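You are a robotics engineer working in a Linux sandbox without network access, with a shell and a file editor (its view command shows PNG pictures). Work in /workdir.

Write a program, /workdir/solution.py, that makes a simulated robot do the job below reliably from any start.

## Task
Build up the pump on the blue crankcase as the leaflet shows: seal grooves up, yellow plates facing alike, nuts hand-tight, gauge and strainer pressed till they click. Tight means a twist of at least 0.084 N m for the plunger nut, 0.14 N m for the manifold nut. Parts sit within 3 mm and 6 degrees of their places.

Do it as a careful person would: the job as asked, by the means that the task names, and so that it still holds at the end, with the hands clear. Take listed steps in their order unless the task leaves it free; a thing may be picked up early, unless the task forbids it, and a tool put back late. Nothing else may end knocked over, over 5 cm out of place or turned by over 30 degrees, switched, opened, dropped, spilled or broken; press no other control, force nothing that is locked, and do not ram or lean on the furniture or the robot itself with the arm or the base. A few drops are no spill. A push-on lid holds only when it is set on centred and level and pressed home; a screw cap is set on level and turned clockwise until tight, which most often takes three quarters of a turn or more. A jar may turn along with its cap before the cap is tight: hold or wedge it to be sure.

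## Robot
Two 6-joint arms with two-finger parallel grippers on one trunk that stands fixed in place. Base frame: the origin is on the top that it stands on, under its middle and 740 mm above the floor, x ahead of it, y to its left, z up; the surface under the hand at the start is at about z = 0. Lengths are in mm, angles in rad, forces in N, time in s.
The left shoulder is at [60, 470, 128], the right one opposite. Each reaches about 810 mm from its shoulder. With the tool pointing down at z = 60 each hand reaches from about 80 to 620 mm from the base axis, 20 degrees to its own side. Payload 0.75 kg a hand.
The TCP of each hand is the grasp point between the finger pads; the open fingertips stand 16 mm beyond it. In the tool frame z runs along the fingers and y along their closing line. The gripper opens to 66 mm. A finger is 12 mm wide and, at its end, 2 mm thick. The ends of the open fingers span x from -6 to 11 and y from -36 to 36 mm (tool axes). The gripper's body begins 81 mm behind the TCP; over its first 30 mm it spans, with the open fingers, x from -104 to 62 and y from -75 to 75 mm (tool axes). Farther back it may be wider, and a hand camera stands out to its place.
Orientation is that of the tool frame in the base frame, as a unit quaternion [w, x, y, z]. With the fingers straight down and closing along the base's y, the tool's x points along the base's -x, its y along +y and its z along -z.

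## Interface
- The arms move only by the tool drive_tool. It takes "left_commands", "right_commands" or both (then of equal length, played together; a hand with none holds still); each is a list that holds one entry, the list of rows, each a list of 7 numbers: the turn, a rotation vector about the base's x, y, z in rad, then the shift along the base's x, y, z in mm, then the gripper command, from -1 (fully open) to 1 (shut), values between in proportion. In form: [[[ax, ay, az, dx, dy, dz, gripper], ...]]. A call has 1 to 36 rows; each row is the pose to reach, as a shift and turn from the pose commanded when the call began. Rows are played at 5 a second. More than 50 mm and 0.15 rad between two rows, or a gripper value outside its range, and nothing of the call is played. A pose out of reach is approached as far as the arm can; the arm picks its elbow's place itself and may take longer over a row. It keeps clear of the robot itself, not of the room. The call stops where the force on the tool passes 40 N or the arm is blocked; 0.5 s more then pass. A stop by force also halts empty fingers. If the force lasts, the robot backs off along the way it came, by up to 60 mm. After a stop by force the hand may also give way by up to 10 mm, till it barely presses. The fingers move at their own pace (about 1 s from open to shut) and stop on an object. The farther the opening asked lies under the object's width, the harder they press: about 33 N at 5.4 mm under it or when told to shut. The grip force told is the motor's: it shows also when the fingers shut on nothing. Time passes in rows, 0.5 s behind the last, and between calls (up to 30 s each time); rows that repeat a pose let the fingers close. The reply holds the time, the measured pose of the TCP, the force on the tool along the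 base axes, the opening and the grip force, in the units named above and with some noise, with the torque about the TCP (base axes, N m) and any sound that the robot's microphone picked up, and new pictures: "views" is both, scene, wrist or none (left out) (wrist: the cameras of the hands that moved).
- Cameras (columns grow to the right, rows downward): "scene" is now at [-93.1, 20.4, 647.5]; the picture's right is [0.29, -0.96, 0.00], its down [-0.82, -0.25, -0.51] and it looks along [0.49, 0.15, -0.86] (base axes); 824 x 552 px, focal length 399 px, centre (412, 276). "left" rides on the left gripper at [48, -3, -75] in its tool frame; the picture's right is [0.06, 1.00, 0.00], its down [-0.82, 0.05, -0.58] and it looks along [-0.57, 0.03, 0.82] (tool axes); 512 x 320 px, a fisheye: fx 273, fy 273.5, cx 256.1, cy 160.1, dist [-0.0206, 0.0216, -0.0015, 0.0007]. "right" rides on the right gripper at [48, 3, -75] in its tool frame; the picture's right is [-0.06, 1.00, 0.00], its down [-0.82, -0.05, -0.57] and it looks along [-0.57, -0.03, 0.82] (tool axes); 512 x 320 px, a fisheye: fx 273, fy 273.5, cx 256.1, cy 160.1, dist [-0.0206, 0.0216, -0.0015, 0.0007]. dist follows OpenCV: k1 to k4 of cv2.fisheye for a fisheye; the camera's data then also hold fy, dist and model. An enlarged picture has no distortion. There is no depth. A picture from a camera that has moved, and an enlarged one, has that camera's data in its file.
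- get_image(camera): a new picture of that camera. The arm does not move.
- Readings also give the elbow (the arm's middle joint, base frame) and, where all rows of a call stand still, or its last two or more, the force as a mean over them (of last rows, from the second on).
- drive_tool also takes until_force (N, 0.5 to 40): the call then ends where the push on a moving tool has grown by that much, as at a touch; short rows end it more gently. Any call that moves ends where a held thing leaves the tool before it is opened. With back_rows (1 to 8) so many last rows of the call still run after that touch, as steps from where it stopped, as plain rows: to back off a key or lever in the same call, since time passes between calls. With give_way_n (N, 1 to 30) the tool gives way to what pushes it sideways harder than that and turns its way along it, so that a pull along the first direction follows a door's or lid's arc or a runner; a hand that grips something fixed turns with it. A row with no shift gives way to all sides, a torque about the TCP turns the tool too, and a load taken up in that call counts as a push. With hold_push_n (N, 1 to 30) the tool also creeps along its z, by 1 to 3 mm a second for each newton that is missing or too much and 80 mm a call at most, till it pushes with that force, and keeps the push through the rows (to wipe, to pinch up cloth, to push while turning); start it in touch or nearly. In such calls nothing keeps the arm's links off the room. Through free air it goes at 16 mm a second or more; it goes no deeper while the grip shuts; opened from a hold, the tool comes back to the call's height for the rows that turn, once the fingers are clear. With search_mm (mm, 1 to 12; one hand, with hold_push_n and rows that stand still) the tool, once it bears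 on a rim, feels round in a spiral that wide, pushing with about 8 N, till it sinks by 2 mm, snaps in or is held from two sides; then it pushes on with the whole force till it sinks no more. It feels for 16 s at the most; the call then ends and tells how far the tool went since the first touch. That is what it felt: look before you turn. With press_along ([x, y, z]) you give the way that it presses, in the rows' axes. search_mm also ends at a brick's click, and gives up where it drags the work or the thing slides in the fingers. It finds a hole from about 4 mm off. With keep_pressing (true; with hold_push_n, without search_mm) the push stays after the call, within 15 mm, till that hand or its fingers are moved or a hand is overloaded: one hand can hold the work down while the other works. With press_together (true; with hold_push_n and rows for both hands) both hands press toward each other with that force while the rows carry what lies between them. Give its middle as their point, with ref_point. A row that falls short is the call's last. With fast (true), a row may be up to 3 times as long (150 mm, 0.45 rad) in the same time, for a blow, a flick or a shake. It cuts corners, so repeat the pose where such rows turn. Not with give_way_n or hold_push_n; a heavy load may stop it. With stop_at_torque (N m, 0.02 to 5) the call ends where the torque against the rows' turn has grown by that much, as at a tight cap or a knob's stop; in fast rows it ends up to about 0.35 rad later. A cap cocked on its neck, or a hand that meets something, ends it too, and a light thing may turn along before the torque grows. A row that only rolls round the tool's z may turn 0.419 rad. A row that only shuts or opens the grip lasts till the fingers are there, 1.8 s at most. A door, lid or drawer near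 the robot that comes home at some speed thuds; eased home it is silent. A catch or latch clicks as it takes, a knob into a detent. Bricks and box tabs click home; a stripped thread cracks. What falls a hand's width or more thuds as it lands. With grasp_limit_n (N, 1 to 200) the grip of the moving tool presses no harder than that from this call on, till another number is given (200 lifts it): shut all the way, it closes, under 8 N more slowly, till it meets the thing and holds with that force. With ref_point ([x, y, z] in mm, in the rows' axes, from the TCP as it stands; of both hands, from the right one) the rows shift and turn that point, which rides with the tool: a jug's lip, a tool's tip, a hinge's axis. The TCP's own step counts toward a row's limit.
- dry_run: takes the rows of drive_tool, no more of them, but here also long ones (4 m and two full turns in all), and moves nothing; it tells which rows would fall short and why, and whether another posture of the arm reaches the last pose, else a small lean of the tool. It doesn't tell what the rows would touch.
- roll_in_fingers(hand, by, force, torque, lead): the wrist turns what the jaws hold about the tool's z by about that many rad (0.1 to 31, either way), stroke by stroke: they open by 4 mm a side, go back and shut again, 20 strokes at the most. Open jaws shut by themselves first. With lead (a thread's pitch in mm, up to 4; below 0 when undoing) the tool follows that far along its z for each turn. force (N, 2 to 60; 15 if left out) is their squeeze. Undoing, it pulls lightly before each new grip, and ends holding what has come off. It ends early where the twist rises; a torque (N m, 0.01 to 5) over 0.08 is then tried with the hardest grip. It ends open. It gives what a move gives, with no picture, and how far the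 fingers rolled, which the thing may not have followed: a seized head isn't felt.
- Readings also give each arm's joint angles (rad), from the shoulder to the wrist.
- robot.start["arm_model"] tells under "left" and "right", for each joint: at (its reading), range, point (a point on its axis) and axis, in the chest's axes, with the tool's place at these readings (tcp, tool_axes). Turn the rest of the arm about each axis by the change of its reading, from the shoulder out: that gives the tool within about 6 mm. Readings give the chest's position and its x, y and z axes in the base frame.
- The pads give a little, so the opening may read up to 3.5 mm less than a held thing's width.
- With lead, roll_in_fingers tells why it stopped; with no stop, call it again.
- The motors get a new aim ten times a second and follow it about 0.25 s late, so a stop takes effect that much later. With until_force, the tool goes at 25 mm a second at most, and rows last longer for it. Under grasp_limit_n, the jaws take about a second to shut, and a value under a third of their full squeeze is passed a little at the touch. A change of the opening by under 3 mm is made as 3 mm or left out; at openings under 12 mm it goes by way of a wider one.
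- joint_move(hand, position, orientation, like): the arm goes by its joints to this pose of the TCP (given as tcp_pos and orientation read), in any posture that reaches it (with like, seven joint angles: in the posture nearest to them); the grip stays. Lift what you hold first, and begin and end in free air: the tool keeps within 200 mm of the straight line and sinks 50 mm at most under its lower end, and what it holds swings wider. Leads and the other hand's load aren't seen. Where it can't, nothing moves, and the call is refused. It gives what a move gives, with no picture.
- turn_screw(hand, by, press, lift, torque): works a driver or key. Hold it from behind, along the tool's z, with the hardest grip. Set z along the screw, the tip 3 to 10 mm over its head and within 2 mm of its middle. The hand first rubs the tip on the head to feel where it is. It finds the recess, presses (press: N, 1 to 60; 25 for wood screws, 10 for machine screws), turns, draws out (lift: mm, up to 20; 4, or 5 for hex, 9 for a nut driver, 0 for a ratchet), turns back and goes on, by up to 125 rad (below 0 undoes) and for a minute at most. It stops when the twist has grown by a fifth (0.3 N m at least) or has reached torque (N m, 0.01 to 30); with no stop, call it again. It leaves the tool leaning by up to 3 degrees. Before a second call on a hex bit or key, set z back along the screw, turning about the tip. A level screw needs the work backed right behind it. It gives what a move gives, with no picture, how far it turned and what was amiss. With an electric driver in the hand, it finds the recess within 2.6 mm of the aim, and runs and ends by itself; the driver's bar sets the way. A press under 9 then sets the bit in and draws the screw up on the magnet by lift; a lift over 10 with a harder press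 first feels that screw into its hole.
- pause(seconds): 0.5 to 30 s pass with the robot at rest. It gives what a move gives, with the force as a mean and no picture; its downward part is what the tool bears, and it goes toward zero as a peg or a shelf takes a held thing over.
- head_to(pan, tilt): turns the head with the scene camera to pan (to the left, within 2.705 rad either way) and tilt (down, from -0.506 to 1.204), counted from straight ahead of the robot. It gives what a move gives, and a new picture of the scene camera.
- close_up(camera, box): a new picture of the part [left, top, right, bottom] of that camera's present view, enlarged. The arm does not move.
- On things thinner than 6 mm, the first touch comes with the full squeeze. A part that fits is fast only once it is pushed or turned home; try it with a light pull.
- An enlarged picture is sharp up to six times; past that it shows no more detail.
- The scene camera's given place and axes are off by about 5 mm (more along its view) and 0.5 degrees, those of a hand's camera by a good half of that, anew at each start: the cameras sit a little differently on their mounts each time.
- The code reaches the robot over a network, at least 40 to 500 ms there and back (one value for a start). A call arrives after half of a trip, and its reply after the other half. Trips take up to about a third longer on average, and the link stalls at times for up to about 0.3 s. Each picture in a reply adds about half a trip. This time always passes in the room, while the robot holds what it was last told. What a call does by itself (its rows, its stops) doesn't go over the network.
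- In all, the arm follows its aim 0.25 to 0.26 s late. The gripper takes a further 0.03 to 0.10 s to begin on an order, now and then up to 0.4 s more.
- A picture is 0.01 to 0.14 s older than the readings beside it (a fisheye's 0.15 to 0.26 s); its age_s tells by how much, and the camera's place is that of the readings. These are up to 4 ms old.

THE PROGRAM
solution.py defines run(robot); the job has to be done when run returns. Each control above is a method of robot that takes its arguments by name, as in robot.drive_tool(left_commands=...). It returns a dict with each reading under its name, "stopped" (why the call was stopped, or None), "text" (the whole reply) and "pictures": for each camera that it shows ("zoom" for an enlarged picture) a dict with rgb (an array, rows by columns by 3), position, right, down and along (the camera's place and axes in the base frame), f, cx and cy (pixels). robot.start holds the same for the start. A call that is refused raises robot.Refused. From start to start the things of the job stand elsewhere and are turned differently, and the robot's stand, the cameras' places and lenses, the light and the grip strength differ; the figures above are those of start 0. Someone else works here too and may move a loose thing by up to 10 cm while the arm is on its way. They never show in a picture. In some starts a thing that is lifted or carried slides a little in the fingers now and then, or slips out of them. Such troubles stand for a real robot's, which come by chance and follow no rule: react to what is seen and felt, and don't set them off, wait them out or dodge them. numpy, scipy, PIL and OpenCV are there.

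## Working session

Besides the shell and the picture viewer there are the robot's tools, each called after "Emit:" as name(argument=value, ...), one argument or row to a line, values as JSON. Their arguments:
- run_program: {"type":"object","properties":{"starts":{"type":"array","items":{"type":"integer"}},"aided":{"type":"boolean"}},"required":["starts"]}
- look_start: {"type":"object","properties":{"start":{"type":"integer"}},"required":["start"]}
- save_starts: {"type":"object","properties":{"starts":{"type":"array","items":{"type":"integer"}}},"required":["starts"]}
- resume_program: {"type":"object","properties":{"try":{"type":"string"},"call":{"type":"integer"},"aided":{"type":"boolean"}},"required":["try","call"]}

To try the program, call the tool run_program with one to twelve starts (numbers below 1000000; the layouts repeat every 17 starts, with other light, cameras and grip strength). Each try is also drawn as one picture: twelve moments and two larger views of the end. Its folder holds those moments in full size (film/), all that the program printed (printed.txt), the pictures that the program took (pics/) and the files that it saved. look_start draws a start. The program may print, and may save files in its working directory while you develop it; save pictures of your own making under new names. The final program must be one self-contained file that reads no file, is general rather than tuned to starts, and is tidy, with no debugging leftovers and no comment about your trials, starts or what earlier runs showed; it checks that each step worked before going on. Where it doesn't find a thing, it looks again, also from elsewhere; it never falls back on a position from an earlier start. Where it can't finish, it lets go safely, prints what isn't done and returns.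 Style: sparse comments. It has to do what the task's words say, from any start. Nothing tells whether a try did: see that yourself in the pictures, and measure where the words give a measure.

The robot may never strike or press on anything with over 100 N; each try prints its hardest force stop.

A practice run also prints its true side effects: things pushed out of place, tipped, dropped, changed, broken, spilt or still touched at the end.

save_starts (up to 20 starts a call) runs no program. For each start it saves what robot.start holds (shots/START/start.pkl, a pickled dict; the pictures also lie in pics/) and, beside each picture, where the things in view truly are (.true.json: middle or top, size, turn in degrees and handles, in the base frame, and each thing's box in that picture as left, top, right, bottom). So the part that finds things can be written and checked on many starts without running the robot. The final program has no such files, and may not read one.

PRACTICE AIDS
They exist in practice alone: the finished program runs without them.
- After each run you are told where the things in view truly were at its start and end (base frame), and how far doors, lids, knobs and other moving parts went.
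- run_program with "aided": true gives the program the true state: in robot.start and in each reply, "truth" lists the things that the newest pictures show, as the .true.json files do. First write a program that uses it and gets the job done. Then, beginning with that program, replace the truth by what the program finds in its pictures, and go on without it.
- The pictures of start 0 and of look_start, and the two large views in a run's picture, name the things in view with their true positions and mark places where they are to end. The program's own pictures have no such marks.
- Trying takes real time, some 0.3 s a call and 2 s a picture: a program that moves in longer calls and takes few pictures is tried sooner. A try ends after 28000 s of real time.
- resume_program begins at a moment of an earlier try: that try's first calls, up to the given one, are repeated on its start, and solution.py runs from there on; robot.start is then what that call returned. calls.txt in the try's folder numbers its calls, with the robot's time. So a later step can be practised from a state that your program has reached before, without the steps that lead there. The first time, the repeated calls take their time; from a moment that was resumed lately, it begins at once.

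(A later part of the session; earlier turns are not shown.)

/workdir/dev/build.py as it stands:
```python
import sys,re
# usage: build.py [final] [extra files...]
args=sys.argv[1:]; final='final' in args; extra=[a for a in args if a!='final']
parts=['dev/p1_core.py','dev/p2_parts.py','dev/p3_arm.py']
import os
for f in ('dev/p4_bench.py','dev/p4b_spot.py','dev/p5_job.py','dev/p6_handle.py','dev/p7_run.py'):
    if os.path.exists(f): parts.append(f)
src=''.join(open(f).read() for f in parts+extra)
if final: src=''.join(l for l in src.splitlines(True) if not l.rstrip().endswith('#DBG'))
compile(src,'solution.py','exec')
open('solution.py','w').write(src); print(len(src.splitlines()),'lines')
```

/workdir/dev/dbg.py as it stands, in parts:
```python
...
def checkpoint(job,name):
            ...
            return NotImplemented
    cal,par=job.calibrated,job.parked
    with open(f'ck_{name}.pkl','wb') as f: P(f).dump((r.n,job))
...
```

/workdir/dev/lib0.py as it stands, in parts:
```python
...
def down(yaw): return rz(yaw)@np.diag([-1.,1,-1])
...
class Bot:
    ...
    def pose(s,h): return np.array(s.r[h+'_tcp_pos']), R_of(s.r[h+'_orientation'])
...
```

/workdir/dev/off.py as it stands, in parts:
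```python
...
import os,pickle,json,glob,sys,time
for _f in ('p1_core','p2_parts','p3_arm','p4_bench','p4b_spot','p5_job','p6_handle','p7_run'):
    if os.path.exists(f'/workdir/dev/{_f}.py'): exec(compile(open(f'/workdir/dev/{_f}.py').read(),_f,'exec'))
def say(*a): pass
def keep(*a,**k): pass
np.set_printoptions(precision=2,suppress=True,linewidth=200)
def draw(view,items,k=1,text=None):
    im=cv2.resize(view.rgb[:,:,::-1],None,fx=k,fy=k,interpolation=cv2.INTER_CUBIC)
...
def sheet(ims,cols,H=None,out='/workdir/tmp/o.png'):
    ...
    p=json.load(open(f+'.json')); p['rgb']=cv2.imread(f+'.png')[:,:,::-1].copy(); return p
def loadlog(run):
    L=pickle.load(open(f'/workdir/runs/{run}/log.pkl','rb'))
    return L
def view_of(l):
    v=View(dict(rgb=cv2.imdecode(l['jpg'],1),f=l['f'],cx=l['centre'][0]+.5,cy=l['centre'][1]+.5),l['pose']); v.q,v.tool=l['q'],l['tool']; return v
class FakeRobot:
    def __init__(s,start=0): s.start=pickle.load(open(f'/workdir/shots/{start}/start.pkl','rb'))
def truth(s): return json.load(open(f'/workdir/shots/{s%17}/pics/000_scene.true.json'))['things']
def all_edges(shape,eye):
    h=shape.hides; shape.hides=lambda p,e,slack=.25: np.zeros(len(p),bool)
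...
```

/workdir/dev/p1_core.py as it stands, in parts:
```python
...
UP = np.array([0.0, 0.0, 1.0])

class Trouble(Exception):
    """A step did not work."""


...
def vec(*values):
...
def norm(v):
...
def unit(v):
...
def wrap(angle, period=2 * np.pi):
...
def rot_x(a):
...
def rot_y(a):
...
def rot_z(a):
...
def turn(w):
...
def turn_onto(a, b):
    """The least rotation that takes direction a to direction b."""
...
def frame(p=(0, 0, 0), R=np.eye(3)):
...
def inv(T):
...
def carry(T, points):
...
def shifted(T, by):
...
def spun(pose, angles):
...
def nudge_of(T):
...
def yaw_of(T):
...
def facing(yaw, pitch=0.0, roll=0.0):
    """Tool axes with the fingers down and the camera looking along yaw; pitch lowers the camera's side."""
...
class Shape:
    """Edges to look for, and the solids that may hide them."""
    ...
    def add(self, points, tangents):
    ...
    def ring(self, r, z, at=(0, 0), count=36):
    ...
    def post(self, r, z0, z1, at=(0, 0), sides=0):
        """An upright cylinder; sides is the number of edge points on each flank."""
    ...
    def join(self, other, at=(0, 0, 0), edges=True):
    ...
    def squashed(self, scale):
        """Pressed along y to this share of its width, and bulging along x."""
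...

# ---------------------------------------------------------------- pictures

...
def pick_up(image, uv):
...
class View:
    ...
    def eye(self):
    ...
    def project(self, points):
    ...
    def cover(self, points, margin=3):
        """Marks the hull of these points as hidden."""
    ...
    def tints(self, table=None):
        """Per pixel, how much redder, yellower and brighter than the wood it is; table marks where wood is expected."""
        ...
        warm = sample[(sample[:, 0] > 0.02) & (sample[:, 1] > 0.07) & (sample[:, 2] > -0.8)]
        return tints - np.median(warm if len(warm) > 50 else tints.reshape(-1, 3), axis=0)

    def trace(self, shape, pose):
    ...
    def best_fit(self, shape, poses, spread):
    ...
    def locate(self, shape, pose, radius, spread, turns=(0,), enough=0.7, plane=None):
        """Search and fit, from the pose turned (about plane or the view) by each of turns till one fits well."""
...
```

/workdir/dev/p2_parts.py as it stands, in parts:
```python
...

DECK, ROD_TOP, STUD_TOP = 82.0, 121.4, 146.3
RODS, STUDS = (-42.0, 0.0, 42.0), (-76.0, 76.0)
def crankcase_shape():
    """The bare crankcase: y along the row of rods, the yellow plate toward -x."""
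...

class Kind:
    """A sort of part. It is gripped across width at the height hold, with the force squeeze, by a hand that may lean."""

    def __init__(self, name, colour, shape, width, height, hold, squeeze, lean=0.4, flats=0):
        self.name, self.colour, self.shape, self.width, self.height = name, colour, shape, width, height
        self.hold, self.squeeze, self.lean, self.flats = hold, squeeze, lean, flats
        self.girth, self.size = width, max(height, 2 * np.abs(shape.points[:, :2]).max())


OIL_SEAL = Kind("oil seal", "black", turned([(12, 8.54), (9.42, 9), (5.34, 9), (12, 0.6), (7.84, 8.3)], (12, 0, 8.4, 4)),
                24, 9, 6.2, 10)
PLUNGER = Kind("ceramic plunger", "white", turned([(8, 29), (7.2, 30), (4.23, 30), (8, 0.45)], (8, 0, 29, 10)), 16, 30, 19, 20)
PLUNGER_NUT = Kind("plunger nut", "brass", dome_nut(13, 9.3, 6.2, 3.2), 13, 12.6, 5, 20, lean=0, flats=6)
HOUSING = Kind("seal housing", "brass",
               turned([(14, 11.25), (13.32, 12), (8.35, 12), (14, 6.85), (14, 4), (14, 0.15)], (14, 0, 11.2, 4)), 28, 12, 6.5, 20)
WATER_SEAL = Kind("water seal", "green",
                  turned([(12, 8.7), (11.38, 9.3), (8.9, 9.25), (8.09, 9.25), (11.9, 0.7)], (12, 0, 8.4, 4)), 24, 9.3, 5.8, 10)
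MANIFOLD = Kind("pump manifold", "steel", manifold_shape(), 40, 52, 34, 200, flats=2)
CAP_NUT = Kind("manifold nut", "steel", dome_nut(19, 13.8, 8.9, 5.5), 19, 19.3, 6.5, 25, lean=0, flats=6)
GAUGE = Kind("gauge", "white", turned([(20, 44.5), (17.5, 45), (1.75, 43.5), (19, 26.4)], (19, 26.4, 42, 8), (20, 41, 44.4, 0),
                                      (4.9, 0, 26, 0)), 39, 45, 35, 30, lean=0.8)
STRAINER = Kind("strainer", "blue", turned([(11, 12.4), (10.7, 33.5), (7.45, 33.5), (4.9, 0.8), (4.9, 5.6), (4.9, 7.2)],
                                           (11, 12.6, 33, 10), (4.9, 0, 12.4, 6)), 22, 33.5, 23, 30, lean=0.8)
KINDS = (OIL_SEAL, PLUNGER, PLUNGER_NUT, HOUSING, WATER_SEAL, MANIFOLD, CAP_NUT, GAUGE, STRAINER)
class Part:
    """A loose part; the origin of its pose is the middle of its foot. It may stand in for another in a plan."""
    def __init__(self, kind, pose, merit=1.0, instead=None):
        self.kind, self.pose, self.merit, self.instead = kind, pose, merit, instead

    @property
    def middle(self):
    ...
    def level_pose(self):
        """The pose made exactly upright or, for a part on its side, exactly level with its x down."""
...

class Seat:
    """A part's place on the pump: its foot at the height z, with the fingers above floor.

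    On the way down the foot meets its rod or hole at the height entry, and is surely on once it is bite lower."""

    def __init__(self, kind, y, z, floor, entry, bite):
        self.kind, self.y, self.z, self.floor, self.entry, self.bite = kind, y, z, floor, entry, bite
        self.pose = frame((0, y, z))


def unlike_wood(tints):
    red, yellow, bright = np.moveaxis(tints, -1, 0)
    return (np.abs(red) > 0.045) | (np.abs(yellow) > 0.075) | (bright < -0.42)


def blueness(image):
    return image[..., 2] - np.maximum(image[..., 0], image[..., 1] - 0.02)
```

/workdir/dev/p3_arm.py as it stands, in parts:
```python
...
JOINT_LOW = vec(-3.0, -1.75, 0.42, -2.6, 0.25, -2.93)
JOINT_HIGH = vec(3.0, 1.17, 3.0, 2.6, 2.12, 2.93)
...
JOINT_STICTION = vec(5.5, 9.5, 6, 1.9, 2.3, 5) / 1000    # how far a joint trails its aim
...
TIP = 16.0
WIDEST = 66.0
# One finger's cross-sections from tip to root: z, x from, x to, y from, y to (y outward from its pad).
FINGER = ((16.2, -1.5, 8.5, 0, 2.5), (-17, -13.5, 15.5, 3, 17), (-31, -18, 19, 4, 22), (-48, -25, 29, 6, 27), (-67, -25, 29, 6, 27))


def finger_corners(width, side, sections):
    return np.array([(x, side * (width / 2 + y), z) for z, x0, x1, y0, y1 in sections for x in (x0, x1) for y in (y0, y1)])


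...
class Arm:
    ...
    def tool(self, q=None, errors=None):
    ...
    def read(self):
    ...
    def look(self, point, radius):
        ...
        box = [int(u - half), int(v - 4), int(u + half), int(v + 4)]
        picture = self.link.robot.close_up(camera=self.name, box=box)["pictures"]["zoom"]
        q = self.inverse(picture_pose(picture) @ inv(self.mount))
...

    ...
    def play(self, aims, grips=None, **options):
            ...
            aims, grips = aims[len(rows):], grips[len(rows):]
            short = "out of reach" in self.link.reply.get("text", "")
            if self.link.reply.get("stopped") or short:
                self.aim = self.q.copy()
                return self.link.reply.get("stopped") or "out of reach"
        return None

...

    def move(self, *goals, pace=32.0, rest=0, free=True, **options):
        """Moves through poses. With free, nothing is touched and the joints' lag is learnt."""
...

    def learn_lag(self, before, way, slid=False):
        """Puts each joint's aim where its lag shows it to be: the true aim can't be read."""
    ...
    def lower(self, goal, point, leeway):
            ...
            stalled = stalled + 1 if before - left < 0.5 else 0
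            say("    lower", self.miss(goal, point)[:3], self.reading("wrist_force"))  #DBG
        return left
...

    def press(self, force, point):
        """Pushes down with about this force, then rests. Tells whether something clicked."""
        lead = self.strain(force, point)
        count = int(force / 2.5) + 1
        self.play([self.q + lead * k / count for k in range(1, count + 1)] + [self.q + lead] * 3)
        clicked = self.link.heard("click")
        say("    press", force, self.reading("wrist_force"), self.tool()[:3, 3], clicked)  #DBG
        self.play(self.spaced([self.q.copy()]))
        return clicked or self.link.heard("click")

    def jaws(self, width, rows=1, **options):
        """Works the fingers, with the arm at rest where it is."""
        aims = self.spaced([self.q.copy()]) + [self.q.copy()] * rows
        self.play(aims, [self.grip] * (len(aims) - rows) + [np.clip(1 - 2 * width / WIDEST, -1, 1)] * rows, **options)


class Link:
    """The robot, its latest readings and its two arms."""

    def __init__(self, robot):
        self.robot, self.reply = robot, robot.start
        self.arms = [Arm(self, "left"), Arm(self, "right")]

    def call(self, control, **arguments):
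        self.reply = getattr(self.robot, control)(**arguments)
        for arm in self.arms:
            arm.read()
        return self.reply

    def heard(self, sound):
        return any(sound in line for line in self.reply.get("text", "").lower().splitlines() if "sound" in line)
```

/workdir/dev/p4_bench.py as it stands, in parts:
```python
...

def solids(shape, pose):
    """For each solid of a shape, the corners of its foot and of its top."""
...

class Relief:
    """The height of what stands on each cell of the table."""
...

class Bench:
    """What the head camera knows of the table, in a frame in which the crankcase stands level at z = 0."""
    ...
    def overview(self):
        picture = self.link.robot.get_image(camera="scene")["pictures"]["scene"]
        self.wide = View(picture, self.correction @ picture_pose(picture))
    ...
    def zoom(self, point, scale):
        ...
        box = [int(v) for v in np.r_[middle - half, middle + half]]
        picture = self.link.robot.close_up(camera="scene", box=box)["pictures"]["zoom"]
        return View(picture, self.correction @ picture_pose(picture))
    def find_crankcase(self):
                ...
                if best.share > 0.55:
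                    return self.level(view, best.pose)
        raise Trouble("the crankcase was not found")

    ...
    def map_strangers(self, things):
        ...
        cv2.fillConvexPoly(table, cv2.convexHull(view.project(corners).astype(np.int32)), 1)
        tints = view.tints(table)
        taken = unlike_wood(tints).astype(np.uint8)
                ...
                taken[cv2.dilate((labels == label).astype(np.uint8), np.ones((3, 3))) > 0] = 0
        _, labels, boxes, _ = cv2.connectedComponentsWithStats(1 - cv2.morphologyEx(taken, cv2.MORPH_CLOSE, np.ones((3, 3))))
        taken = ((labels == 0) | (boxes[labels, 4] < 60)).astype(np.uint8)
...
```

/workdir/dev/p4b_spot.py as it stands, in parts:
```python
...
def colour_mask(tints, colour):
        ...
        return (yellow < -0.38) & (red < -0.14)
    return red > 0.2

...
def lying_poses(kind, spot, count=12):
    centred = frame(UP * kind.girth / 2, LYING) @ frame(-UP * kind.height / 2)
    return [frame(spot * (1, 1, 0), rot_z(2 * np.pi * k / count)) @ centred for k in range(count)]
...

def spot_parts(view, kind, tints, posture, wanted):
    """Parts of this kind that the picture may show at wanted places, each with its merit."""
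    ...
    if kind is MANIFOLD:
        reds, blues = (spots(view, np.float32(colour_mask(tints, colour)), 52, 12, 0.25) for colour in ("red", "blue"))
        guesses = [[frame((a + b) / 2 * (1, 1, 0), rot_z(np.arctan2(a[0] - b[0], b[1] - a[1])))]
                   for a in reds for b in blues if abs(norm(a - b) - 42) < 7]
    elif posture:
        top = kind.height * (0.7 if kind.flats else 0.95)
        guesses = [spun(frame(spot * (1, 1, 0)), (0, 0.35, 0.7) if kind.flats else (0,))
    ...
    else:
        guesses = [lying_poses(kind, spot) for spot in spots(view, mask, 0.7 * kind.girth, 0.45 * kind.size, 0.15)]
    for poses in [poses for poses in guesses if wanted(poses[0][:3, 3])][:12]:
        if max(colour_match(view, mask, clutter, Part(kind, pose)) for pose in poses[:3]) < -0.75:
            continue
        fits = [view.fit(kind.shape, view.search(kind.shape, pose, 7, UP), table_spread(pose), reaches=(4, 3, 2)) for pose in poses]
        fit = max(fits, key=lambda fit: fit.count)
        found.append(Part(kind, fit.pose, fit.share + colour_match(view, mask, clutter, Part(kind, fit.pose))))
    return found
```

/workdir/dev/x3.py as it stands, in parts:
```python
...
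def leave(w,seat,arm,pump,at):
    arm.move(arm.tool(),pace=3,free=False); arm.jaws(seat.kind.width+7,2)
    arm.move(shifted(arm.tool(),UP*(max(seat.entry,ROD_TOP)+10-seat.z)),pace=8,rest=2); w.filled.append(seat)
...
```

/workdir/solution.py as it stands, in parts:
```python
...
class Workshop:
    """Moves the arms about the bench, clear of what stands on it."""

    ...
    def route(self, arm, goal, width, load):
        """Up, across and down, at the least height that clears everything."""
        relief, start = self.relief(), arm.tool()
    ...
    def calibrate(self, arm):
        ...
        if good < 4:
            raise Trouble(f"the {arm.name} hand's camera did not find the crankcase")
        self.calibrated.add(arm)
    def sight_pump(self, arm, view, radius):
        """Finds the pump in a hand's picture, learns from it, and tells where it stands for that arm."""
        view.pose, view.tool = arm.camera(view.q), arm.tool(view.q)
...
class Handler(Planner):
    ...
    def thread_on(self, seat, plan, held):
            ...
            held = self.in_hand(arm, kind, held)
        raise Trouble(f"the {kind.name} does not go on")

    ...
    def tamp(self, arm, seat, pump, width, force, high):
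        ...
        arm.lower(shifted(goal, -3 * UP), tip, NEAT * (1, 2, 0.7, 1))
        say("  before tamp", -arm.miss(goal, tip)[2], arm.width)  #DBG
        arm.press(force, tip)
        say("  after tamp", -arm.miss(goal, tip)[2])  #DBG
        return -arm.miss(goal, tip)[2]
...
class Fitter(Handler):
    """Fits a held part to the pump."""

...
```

```bash
cd /workdir; cp -r dev dev_ctx4
python - <<'E'
exec(open('dev/off.py').read())
# manifold in start 5, plate check, oil seal with occluders
L=loadlog('012_start5'); pump=L[0]['pump']
for i,l in enumerate(L):
    if l['tag']=='tile':
        v=view_of(l); v.pose=shifted(v.pose,2*UP); t=v.tints()
        r,b=(spots(v,np.float32(colour_mask(t,c)),52,12,.25) for c in('red','blue'))
        print(i,[x[:2] for x in r if norm(x[:2]-(50,157))<60],[x[:2] for x in b if norm(x[:2]-(50,157))<60],[ (p.merit,p.pose[:3,3]) for p in spot_parts(v,MANIFOLD,t,1,lambda p:True)])
        if i==2: im=v.rgb[:,:,::-1].copy(); m=np.dstack([colour_mask(t,'blue'),0*t[...,0],colour_mask(t,'red')]).astype(np.uint8)*255
sheet([im,m],2)
for s in range(9):
    L=loadlog(f'012_start{s}'); pump=shifted(L[0]['pump'],0*UP); v=view_of(L[5]); v.pose=shifted(v.pose,2*UP)
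    y=pick_up(v.tints(),v.project(carry(pump,[(-42,y,z) for y in range(-18,19,3) for z in (34,38,42)])))[:,1]
    y2=pick_up(v.tints(),v.project(carry(pump,[(-42,y+50,z) for y in range(-18,19,3) for z in (34,38,42)])))[:,1]
    print(s,(y>.05).mean(),(y<-.38).mean(),'| bare',(y2>.05).mean(),(y2<-.38).mean())
K={k.name:k for k in KINDS}
for r in ('024_start0','025_start0','030_start0'):
    for l in loadlog(r):
        if l['tag']=='seated':
            k=K[l['kind']]; v=view_of(l); y,z=l['seat']; pose=l['pump']@frame((0,y,z))
            class A: width=l['width']
            Arm.mask_fingers(A,v)
            sh=Shape().join(k.shape).join(crankcase_shape(),(0,-y,-z),False)
            if k is HOUSING: sh.post(8,1,43)
            f=v.best_fit(sh,[shifted(pose,h*UP) for h in (0,2,4,7)],(.4,.4,3,.01,.01,.3))
            print(k.name,round(l['share'],2),round(f.share,2),carry(inv(pose),f.pose[:3,3]))
E
```

```text
1 [] [] []
2 [array([ 56., 182.])] [] []
3 [] [] []
4 [] [] []
5 [] [] []
6 [] [] []
7 [] [] []
8 [] [] []
9 [] [] []
0 1.0 0.0 | bare 0.0 0.07692307692307693
1 1.0 0.0 | bare 0.0 0.358974358974359
2 1.0 0.0 | bare 0.0 0.358974358974359
3 1.0 0.0 | bare 0.0 0.3076923076923077
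4 1.0 0.0 | bare 0.0 0.4358974358974359
5 1.0 0.0 | bare 0.0 0.28205128205128205
6 1.0 0.0 | bare 0.0 0.1794871794871795
7 1.0 0.0 | bare 0.0 0.28205128205128205
8 1.0 0.0 | bare 0.0 0.3333333333333333
oil seal 0.47 0.82 [-0.25  0.06  0.07]
oil seal 0.5 0.84 [0.25 0.04 0.1 ]
oil seal 0.4 0.75 [-0.34 -0.04  0.17]
oil seal 0.57 0.75 [ 0.23 -0.07  0.91]
oil seal 0.44 0.84 [ 0.28 -0.04  0.36]
ceramic plunger 0.72 0.77 [-0.13 -0.11  0.28]
ceramic plunger 0.76 0.8 [-0.11 -0.52 -0.  ]
ceramic plunger 0.75 0.8 [ 0.31 -0.05  1.25]
plunger nut 0.84 0.84 [-0.39 -0.47  0.77]
seal housing 0.79 0.95 [0.11 0.07 0.95]
seal housing 0.67 0.79 [ 0.35 -0.14  1.95]
seal housing 0.78 0.91 [ 1.   -0.02  1.22]
```

View /workdir/tmp/o.png

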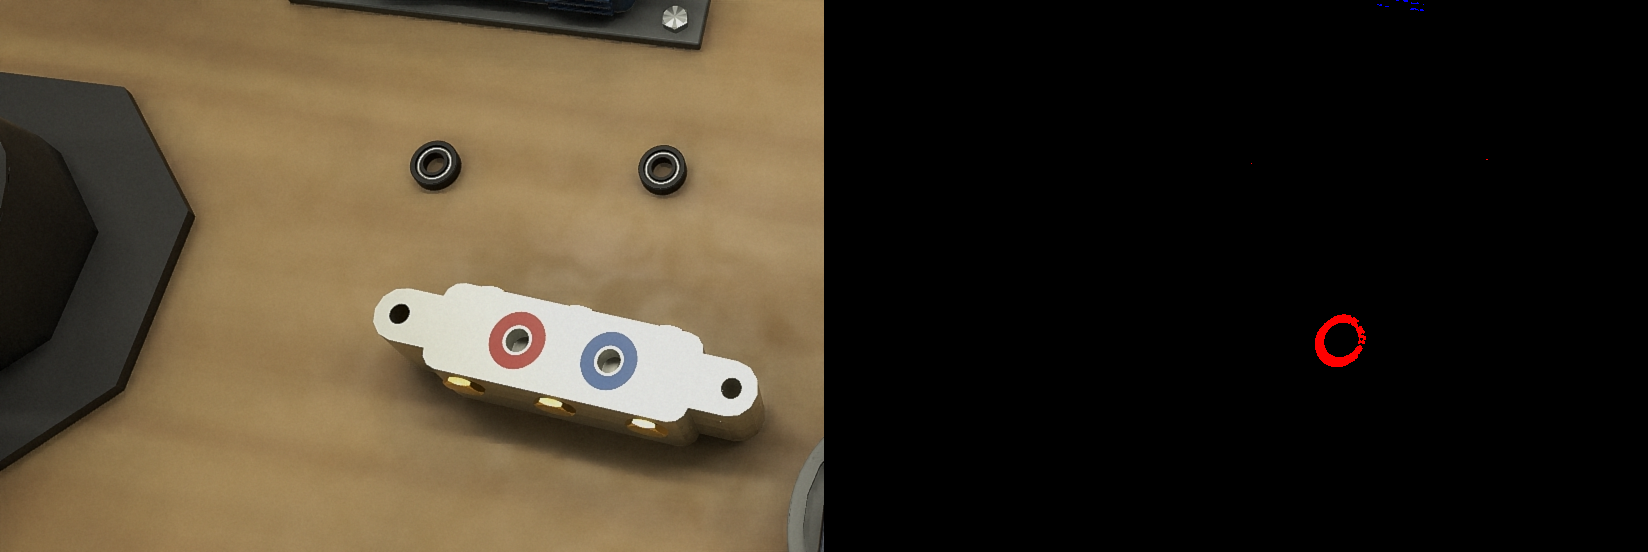

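```bash
cd /workdir; python - <<'E'
exec(open('tmp/ed.py').read())
# ---- p1
sub('1','''class Trouble(Exception):
    """A step did not work."""
''','''class Trouble(Exception):
    """A step did not work."""
''')
sub('1','''        return tints - np.median(warm if len(warm) > 50 else tints.reshape(-1, 3), axis=0)
''','''        return self.without_tape(tints - np.median(warm if len(warm) > 50 else tints.reshape(-1, 3), axis=0))

    def without_tape(self, tints):
        """Makes long yellow strips look like wood. Brass that touches them is redder, and stays."""
        _, labels, boxes, _ = cv2.connectedComponentsWithStats(np.uint8(tints[..., 1] > 0.06))
        scale, lengths = self.f / self.eye[2], np.hypot(boxes[:, 2], boxes[:, 3])
        for label in np.nonzero((lengths > 60 * scale) & (boxes[:, 4] < 22 * scale * lengths))[0]:
            strip = labels == label
            redder = tints[..., 0] > np.median(tints[strip, 0]) + 0.03
            tints[(cv2.dilate(np.uint8(strip), np.ones((3, 3))) > 0) & ~redder & bool(label)] = 0
        return tints
''')
# ---- p2
between('2','class Kind:','OIL_SEAL = ','''class Kind:
    """A sort of part. It is gripped across width at the height hold, with the force squeeze, by a hand that may lean."""

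    def __init__(self, name, colour, shape, width, height, hold, squeeze, lean=0.4, flats=0):
        self.name, self.colour, self.shape, self.width, self.height = name, colour, shape, width, height
        self.hold, self.squeeze, self.lean, self.flats = hold, squeeze, lean, flats
        self.size = max(height, 2 * np.abs(shape.points[:, :2]).max())
        self.hull = np.vstack([*solids(shape, np.eye(4)), shape.points[::3] * (1, 1, 0)])


''')
sub('2','24, 9.3, 5.8, 10)','24, 9.3, 5.8, 4)')
sub('2','13, 12.6, 5, 20, lean=0','13, 12.6, 5.5, 27, lean=0')
sub('2','19, 19.3, 6.5, 25, lean=0','19, 19.3, 6.5, 27, lean=0')
sub('2','''        self.kind, self.pose, self.merit, self.instead = kind, pose, merit, instead
''','''        self.kind, self.pose, self.merit, self.instead = kind, pose, merit, instead
        self.failed = []
''')
between('2','class Seat:','def unlike_wood','''class Seat:
    """A part's place on the pump: its foot at the height z, with the fingers above floor.

    On the way down the foot meets its rod or hole at the height entry, and is surely on once it is bite lower.
    Fingertips that stand span apart press on its top."""

    def __init__(self, kind, y, z, floor, entry, bite, span=0.0):
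        self.kind, self.y, self.z, self.floor, self.entry, self.bite, self.span = kind, y, z, floor, entry, bite, span
        self.pose, self.way = frame((0, y, z)), entry - z


SEATS = (*(Seat(OIL_SEAL, y, DECK - 9, DECK, ROD_TOP, 6, 19) for y in RODS),
         *(Seat(PLUNGER, y, DECK + 1, DECK, ROD_TOP, 6, 11) for y in RODS),
         *(Seat(PLUNGER_NUT, y, DECK + 31, DECK + 31, ROD_TOP, 0.5) for y in RODS),
         *(Seat(HOUSING, y, DECK, DECK, 123, 17, 20) for y in RODS),
         *(Seat(WATER_SEAL, y, DECK + 12, DECK + 12, 124, 7, 19) for y in RODS),
         Seat(MANIFOLD, 0, DECK, DECK, STUD_TOP, 8, 26),
         *(Seat(CAP_NUT, y, CROWN, CROWN, STUD_TOP, 0.5) for y in STUDS),
         Seat(STRAINER, 21, CROWN - 12, CROWN, CROWN, 3.5, 16),
         Seat(GAUGE, -21, CROWN - 12, CROWN, CROWN, 3.5, 26))


''')
sub('2','DECK, ROD_TOP, STUD_TOP = 82.0, 121.4, 146.3','DECK, ROD_TOP, CROWN, STUD_TOP = 82.0, 121.4, 134.0, 146.3')
s=open('dev/p4_bench.py').read(); i=s.index('def solids('); j=s.index('class Relief'); sol=s[i:j]
open('dev/p4_bench.py','w').write(s[:i]+s[j:])
sub('1','# ---------------------------------------------------------------- pictures',sol+'# ---------------------------------------------------------------- pictures')
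# ---- p4
between('4','        tints = view.tints(table)','        _, labels, boxes, _ = cv2.connectedComponentsWithStats(1 -','''        taken = np.uint8(unlike_wood(view.tints(table)))
''')
sub('4','''                    return self.level(view, best.pose)
''','''                    return self.level(view, plate_first(view, best.pose))
''')
sub('4','class Bench:','''def plate_first(view, pose):
    """The crankcase's pose, turned round if the side that should bear the yellow plate is plain blue."""
    plate = carry(pose, [(-42, y, z) for y in range(-18, 19, 3) for z in (34, 38, 42)])
    yellow = pick_up(view.tints(), view.project(plate))[:, 1]
    return pose @ frame(R=rot_z(np.pi)) if np.mean(yellow > 0.05) < 0.1 and np.mean(yellow < -0.3) > 0.2 else pose


class Bench:''')
# ---- p4b
sub('4b','    return red > 0.2','    return (red > 0.1) & (yellow < 0.06)')
sub('4b','kind.girth','kind.width',0)
sub('4b','def spot_parts(','''def manifold_guesses(view, tints):
    """For each red spot, the manifold's pose that lays its other port on the bluest place."""
    port, guesses = Shape().ring(9.5, MANIFOLD.height, (0, 21), 16).points, []
    for spot in spots(view, np.float32(colour_mask(tints, "red")), MANIFOLD.height, 12, 0.2):
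        poses = [pose @ frame((0, 21, 0)) for pose in spun(frame(spot * (1, 1, 0)), np.arange(0, 2 * np.pi, 0.04))]
        yellow = pick_up(tints, view.project([carry(pose, port) for pose in poses]))[..., 1].mean(1)
        if yellow.min() < -0.24:
            guesses.append([poses[yellow.argmin()]])
    return guesses


def spot_parts(''')
between('4b','        reds, blues = ','    elif posture:','''        guesses = manifold_guesses(view, tints)
''')
between('4b','        top = kind.height','    else:\n        guesses = [lying','''        top, least = kind.height * (0.7 if kind.flats else 0.95), 0.6 * LEAST_TINGE[kind.colour] + 0.2 * (kind.colour == "white")
        guesses = [spun(frame(spot * (1, 1, 0)), (0, 0.35, 0.7) if kind.flats else (0,))
                   for spot in spots(view, mask, top, kind.width / 2, least)]
''')
sub('4b','''        fits = [view.fit(kind.shape, view.search(kind.shape, pose, 7, UP), table_spread(pose), reaches=(4, 3, 2)) for pose in poses]
''','''        fits = [view.fit(kind.shape, view.search(kind.shape, pose, 7, UP), table_spread(pose), reaches=(4, 3, 2))
                for pose in poses]
''')
# ---- p3
between('3','    def move(self, *goals','    def learn_lag','''    def move(self, *goals, pace=32.0, rest=0, free=True):
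        """Moves through poses. With free, nothing should be touched."""
        path, start = [], self.tool()
        for goal in goals:
            path += self.path(start, goal, pace)
            start = goal
        self.follow(path, rest, free)

    def follow(self, path, rest, free, width=None):
        """Leads each joint along the path by as much as it lags. With width, the fingers first open to that."""
        aims, way, before, last = [], np.zeros(6), self.q.copy(), self.q.copy()
        for q, ahead in zip(path, path[2:] + path[-1:] * 2):
            moving = np.abs(ahead - last) > 0.0015
            way, last = np.where(moving, np.sign(ahead - last), way), np.where(moving, q, last)
            aims.append(q + way * JOINT_STICTION)
        aims = [self.aim] * (width is not None) + self.spaced(aims) + aims[-1:] * rest
        stopped = self.play(aims, None if width is None else [grip_for(width)] * len(aims))
        if stopped and stopped != SHORT and free:
            raise Trouble(f"the {self.name} arm was {stopped}")
        if free and not stopped:
            self.learn_lag(before, way, np.abs(path[-1] - before) > 0.03)

''')
sub('3','''            short = "out of reach" in self.link.reply.get("text", "")
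            if self.link.reply.get("stopped") or short:
                self.aim = self.q.copy()
                return self.link.reply.get("stopped") or "out of reach"
''','''            if self.link.reply.get("stopped") or SHORT in self.link.reply.get("text", ""):
                self.aim = self.q.copy()
                return self.link.reply.get("stopped") or SHORT
''')
sub('3','WIDEST = 66.0\n','WIDEST = 66.0\nSHORT, SLIPPED = "out of reach", "left the tool"\n')
sub('3','def finger_corners(','''def grip_for(width):
    return np.clip(1 - 2 * width / WIDEST, -1, 1)


def finger_corners(''')
sub('3','[np.clip(1 - 2 * width / WIDEST, -1, 1)] * rows','[grip_for(width)] * rows')
between('3','    def press(self','    def jaws','''    def press(self, force, point):
        """Pushes down with about this force, then rests."""
        lead = self.strain(force, point)
        count = int(force / 2.5) + 1
        self.play([self.q + lead * k / count for k in range(1, count + 1)] + [self.q + lead] * 3)
        say("    press", force, self.reading("wrist_force"), self.tool()[:3, 3], self.link.clicks)  #DBG
        self.play(self.spaced([self.q.copy()]))

''')
between('3','class Link:',None,'''class Link:
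    """The robot, its latest readings, the clicks that it has heard, and its two arms."""

    def __init__(self, robot):
        self.robot, self.reply, self.clicks = robot, robot.start, 0
        self.arms = [Arm(self, "left"), Arm(self, "right")]

    def ask(self, control, **arguments):
        try:
            reply = getattr(self.robot, control)(**arguments)
        except self.robot.Refused as refusal:
            raise Trouble(f"{control} was refused: {refusal}") from refusal
        self.clicks += "click" in reply.get("text", "").lower()
        return reply

    def call(self, control, **arguments):
        self.reply = self.ask(control, **arguments)
        for arm in self.arms:
            arm.read()
''')
sub('3','self.link.robot.close_up(camera=self.name, box=box)','self.link.ask("close_up", camera=self.name, box=box)')
sub('4','self.link.robot.get_image(camera="scene")','self.link.ask("get_image", camera="scene")')
sub('4','self.link.robot.close_up(camera="scene", box=box)','self.link.ask("close_up", camera="scene", box=box)')
E
cat > dev/p5_job.py <<'E'


# ---------------------------------------------------------------- getting about

# Tool yaw from the arm's bearing, pitch and roll of the views that calibrate an arm.
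CALIBRATION_VIEWS = ((0, 0.1, 0), (1.5, 0, 0), (2.6, -0.2, 0), (0.7, 0.3, 0.3), (-0.7, 0.3, -0.3), (-1.5, 0, 0),
                     (0, -0.25, 0), (0, 0.5, 0))
FREE_SIGHT = unit(vec(-0.25, 0, 1))   # in the tool's axes, the middle of what the fingers leave of the picture


class Workshop:
    """Moves the arms about the bench, clear of what stands on it."""

    def __init__(self, robot):
        self.link = Link(robot)
        self.arms = self.link.arms
        self.bench = Bench(self.link)
        self.strangers = None
        self.parts, self.filled, self.empty = [], [], list(SEATS)
        self.calibrated, self.parked = set(), set()

    def pump_shape(self):
        shape = crankcase_shape()
        for seat in self.filled:
            shape.join(seat.kind.shape, (0, seat.y, seat.z), edges=seat.kind is MANIFOLD)
        return shape

    def things(self, without=None):
        origin = np.mean([arm.errors[16:] * (1, 1, 0) for arm in self.arms], axis=0)
        without = without and (without.instead or without)
        loose = [(part.kind.shape, part.pose) for part in self.parts if part is not without]
        return [(robot_shape(), frame(origin)), (self.pump_shape(), self.bench.pump)] + loose

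    def relief(self, without=None):
        return self.strangers.plus(self.things(without))

    def remap(self):
        for arm in self.arms:
            self.park(arm)
        self.strangers = self.bench.map_strangers(self.things())

    def route(self, arm, goal, width, load):
        """Up, across and down, at the least height that clears everything."""
        relief, start = self.relief(), arm.tool()
        best, most = None, -np.inf
        for height in np.r_[np.arange(max(start[2, 3], goal[2, 3]), 320, 20), 320]:
            above = [arm.leant(frame((T[0, 3], T[1, 3], height), T[:3, :3]), 0.0) for T in (start, goal)]
            if any(T is None for T in above):
                continue
            spare = np.inf
            for q in [arm.joints(above[0])] + arm.path(*above, 20):
                T = arm.tool(q)
                from_end = min(norm(T[:2, 3] - end[:2, 3]) for end in (start, goal))
                reachable = np.all(q > JOINT_LOW - 0.02) and np.all(q < JOINT_HIGH + 0.02)
                room = relief.room(arm, T, width, min(14, 3 + from_end / 2), load) if reachable else -100
                spare = min(spare, room - min(15, 2 + from_end / 4))
                if spare < max(most, -14):
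                    break
            if spare > most:
                best, most = above, spare
            if spare >= 0:
                break
        if most < 0: say("  tight route", most)  #DBG
        if most < -14:
            raise Trouble("there is no clear way for the arm")
        return [T for T, end in zip(best, (start, goal)) if norm(T[:3, 3] - end[:3, 3]) > 1] + [goal]

    def travel(self, arm, goal, width=None, load=None):
        for other in self.arms:
            if other is not arm:
                self.park(other)
        self.parked.discard(arm)
        arm.move(*self.route(arm, goal, max(arm.width, width or 0), load), rest=2)
        if width is not None and abs(arm.width - width) > 2.5:
            arm.jaws(width)

    def park(self, arm):
        if arm not in self.parked:
            goal = frame(arm.shoulder + (200, 0, 172), facing(0))
            arm.move(*(self.route(arm, goal, arm.width, None) if self.strangers else [goal]))
            self.parked.add(arm)

    def calibrate(self, arm):
        middle = carry(self.bench.pump, (0, 0, DECK))
        way, good = arm.bearing(middle), 0
        for yaw, pitch, roll in CALIBRATION_VIEWS:
            for lean in np.arange(0, 1.2, 0.1):
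                R = turn(-lean * rot_z(way)[:, 1]) @ facing(way + yaw, pitch, roll)
                sight = R @ FREE_SIGHT
                T = frame(middle - 200 * sight - R @ arm.mount[:3, 3], R)
                T = shifted(T, -sight * max(0, (200 if good else 240) - T[2, 3]) / max(0.3, -sight[2]))
                if arm.reaches(T, 0.06):
                    self.travel(arm, T, WIDEST)
                    view = arm.look(middle, 125)
                    arm.learn_mount(view)
                    good += self.sight_pump(arm, view, 50) is not None
                    break
        say("calibrated", arm.name, good, arm.errors[16:], self.link.reply["time"])  #DBG
        if good < 4:
            raise Trouble(f"the {arm.name} hand's camera did not find the crankcase")
        self.calibrated.add(arm)

    def sight_pump(self, arm, view, radius, learn=True):
        """Finds the pump in a hand's picture, learns from it, and tells where it stands for that arm."""
        view.pose, view.tool = arm.camera(view.q), arm.tool(view.q)
        arm.mask_fingers(view)
        turns = (0, 0.04, -0.04, 0.08, -0.08, 0.12, -0.12)
        fit = view.locate(self.pump_shape(), self.bench.pump, radius, (10, 10, 10, 0.1, 0.1, 0.1), turns, 0.8)
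        keep("pump", view, fit=fit.pose, share=fit.share, arm=arm.name, width=arm.width, filled=[SEATS.index(s) for s in self.filled])  #DBG
        if radius < 20: say("  pump", nudge_of(inv(self.bench.pump) @ fit.pose) * (1, 1, 1, 57, 57, 57), fit.share, fit.count)  #DBG
        if fit.share < 0.7 or fit.count < 30:
            return None
        seen = inv(view.pose) @ fit.pose
        if learn:
            arm.learn(lambda errors: inv(arm.camera(view.q, errors)) @ self.bench.pump, seen, fit.information,
                      (0.3, 0.3, 0.3, 0.003, 0.003, 0.003))
        return arm.camera(view.q) @ seen


# ---------------------------------------------------------------- searching

LIKELY, SURE = 0.5, 0.62   # merits of a find


def crowds(part, other):
    x, y, _ = carry(inv(other.pose), part.middle)
    return (abs(x) < 26 and abs(y) < 92) if other.kind is MANIFOLD else norm((part.middle - other.middle)[:2]) < 19


class Finder(Workshop):
    """Keeps the list of loose parts."""

    def lacking(self, kind, merit=SURE):
        return sum(seat.kind is kind for seat in self.empty) - sum(part.kind is kind and part.merit > merit for part in self.parts)

    def in_area(self, point):
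        return -60 < point[0] < 640 and abs(point[1] - self.bench.pump[1, 3]) < 500

    def note(self, view, kinds, tumbled):
        """Adds what the picture shows of these kinds, and keeps the likeliest parts."""
        for corners in solids(self.pump_shape(), self.bench.pump):
            view.cover(corners, 1)
        tints, found = view.tints(), self.parts
        for kind in kinds:
            usual = int(kind is not STRAINER)
            for posture in (usual, 1 - usual)[:1 + (tumbled and kind is not MANIFOLD)]:
                for part in spot_parts(view, kind, tints, posture, self.in_area):
                    part.merit -= 0.08 * (posture != usual)
                    found += [part] * (part.merit > LIKELY)
        self.parts = []
        for part in sorted(found, key=lambda part: (part.kind is not MANIFOLD, -part.merit)):
            if self.lacking(part.kind, 0) > 0 and not any(crowds(part, other) for other in self.parts):
                self.parts.append(part)
        keep("note", view, parts=[(p.kind.name, p.pose, p.merit) for p in self.parts])  #DBG

    def scan(self, kinds, near, tumbled=False):
        """Looks the table over with the head's camera, till no part of these kinds lacks."""
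        tiles = [vec(x, self.bench.pump[1, 3] + y, 0) for x in (90, 270, 480) for y in (-310, 0, 310)]
        for tile in sorted(tiles, key=lambda tile: norm(tile - near)):
            kinds = [kind for kind in kinds if self.lacking(kind) > 0]
            if kinds:
                self.note(self.bench.zoom(tile, 1.9), kinds, tumbled)

    def hiding_places(self):
        """Spots behind the tall things, as the head sees them."""
        tall = [part.middle for part in self.parts if part.kind.height > 40]
        places = [spot + 45 * unit((spot - self.bench.wide.eye) * (1, 1, 0)) for spot in tall]
        return [place * (1, 1, 0) for place in [self.bench.pump[:3, 3] + (95, y, 0) for y in (60, -60)] + places]

    def peek(self, places, kinds, tumbled=False):
        """Looks at these places from above with a hand's camera, till no part of these kinds lacks."""
        leans = sorted(itertools.product(np.arange(0, 0.9, 0.1), np.arange(-0.6, 0.7, 0.2)),
                       key=lambda lean: lean[0] + 2 * abs(lean[1]))
        for place in places:
            kinds = [kind for kind in kinds if self.lacking(kind) > 0]
            if not kinds:
                return
            arm, relief = min(self.arms, key=lambda arm: norm(arm.shoulder - place)), self.relief()
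            for (side, ahead), yaw in itertools.product(leans, (0, 1.5, -1.5)):
                sight = rot_x(side * arm.sign) @ rot_y(-ahead) @ -UP
                R = turn_onto(-UP, sight) @ facing(arm.bearing(place) + yaw, 0.25)
                T = frame(place - 290 * sight - R @ arm.mount[:3, 3], R)
                if arm.reaches(T, 0.05) and relief.room(arm, T, WIDEST, 15) > 12:
                    self.travel(arm, T, WIDEST)
                    view = arm.look(place, 115)
                    arm.mask_fingers(view)
                    self.note(view, kinds, tumbled)
                    break

    def survey(self):
        """Finds the crankcase, learns how the arms truly stand, and finds the parts."""
        if self.bench.pump is None:
            for arm in self.arms:
                self.park(arm)
            self.bench.find_crankcase()
        self.scan(KINDS, self.bench.pump[:3, 3])
        self.remap()
        for arm in self.arms:
            if arm not in self.calibrated:
                self.calibrate(arm)
        self.peek(self.hiding_places(), KINDS)
        self.remap()
        say("SURVEY", self.bench.pump[:3, 3], yaw_of(self.bench.pump), [(p.kind.name, *p.middle[:2].round().tolist(), round(p.merit, 2)) for p in self.parts], "lacking", [(k.name, self.lacking(k, 0)) for k in KINDS if self.lacking(k, 0)], self.link.reply["time"])  #DBG

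    def search(self, kind, near):
        """Looks everywhere for the parts of this kind that lack, however they lie."""
        for arm in self.arms:
            self.park(arm)
        self.scan([kind], near, True)
        places = sorted(self.hiding_places() + [near], key=lambda place: norm(place - near))
        self.peek(places, [kind], True)
        if self.lacking(kind, 0) > 0:
            grid = [vec(x, self.bench.pump[1, 3] + y, 0) for x in (110, 290, 470) for y in range(-360, 361, 180)]
            self.peek(sorted(grid, key=lambda place: norm(place - near)), [kind], True)
        self.remap()
        say("SEARCH", near, [(p.kind.name, *p.middle[:2].round().tolist(), p.posture, round(p.merit, 2)) for p in self.parts if p.kind is kind], "lacking", self.lacking(kind, 0), self.link.reply["time"])  #DBG
E
cat > dev/p6_handle.py <<'E'


# ---------------------------------------------------------------- planning a carry

GAP = 5.5          # between each open finger and the part
PAD_MIDDLE = 3.3   # along the tool's x
SPINS = np.arange(24) * np.pi / 12


def lowest_tip(T, width):
    return min(carry(T, finger_corners(width, side, FINGER[:1]))[:, 2].min() for side in (-1, 1))


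def top_of(kind, pose):
    return carry(pose, kind.hull)[:, 2].max()


def resting(kind, spot, posture):
    """The poses in which a part can rest on a spot of the table."""
    return spun(frame(spot * (1, 1, 0)), SPINS) if posture else lying_poses(kind, spot, len(SPINS))


class Plan:
    """A carry: the arm, its pose in the part's frame, and the part's poses before and after."""

    def __init__(self, part, arm, grip, lean, source, target, merit):
        self.part, self.kind, self.arm, self.grip, self.lean = part, part.kind, arm, grip, lean
        self.source, self.target, self.merit = source, target, merit
        self.seat = None
        self.held = None   # while the part is held: its pose in the tool's frame
        self.rest = None   # once the part is on its rod or in its hole: its pose

    @property
    def goal(self):
        return self.target @ inv(self.held)

    @property
    def high(self):
        return self.rest[2, 3] - self.target[2, 3]


class Planner(Finder):
    """Chooses arms, grips and places."""

    def rate(self, arm, T, relief, width, rise, floor=0.0):
        """How good a pose is to work at, coming from rise above it."""
        margin = arm.margin(T) if T[2, 2] < -0.3 else 0
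        margin = min(margin, arm.margin(shifted(T, rise * UP)) + 0.03) if margin > 0.05 else 0
        if margin < 0.05:
            return -np.inf
        q, room = arm.joints(T), relief.room(arm, T, width, floor=floor)
        strain = np.maximum(0, vec(1.3 - q[2], abs(q[5]) - 2.2, abs(q[3]) - 1.2, 0.14 - margin)) @ (10, 3, 3, 40)
        return min(room, 6) + 0.2 * np.clip(room, 0, 14) - strain if room > 0 else -np.inf

    def grips(self, part, leans):
        kind, up = part.kind, part.pose[2, :3]
        for lean in leans:
            for spin in (-np.pi / 2, np.pi / 2) if kind is MANIFOLD else (0,):
                hold = kind.hold if part.posture or kind is STRAINER else kind.height / 2
                grip = frame(hold * UP, facing(spin, lean)) @ frame(-vec(PAD_MIDDLE, 0, TIP - 3))
                if part.posture:
                    grip = shifted(grip, up * max(0, 2.2 - lowest_tip(part.level_pose() @ grip, kind.width)))
                yield grip, lean

    def best_source(self, arm, part, grip, relief, near=None):
        """The best of the poses that the part may be taken to have. A nut turns a little as the fingers close."""
        kind, rated = part.kind, []
        spins = SPINS[:1] if kind is MANIFOLD else SPINS if part.posture else SPINS[::12]
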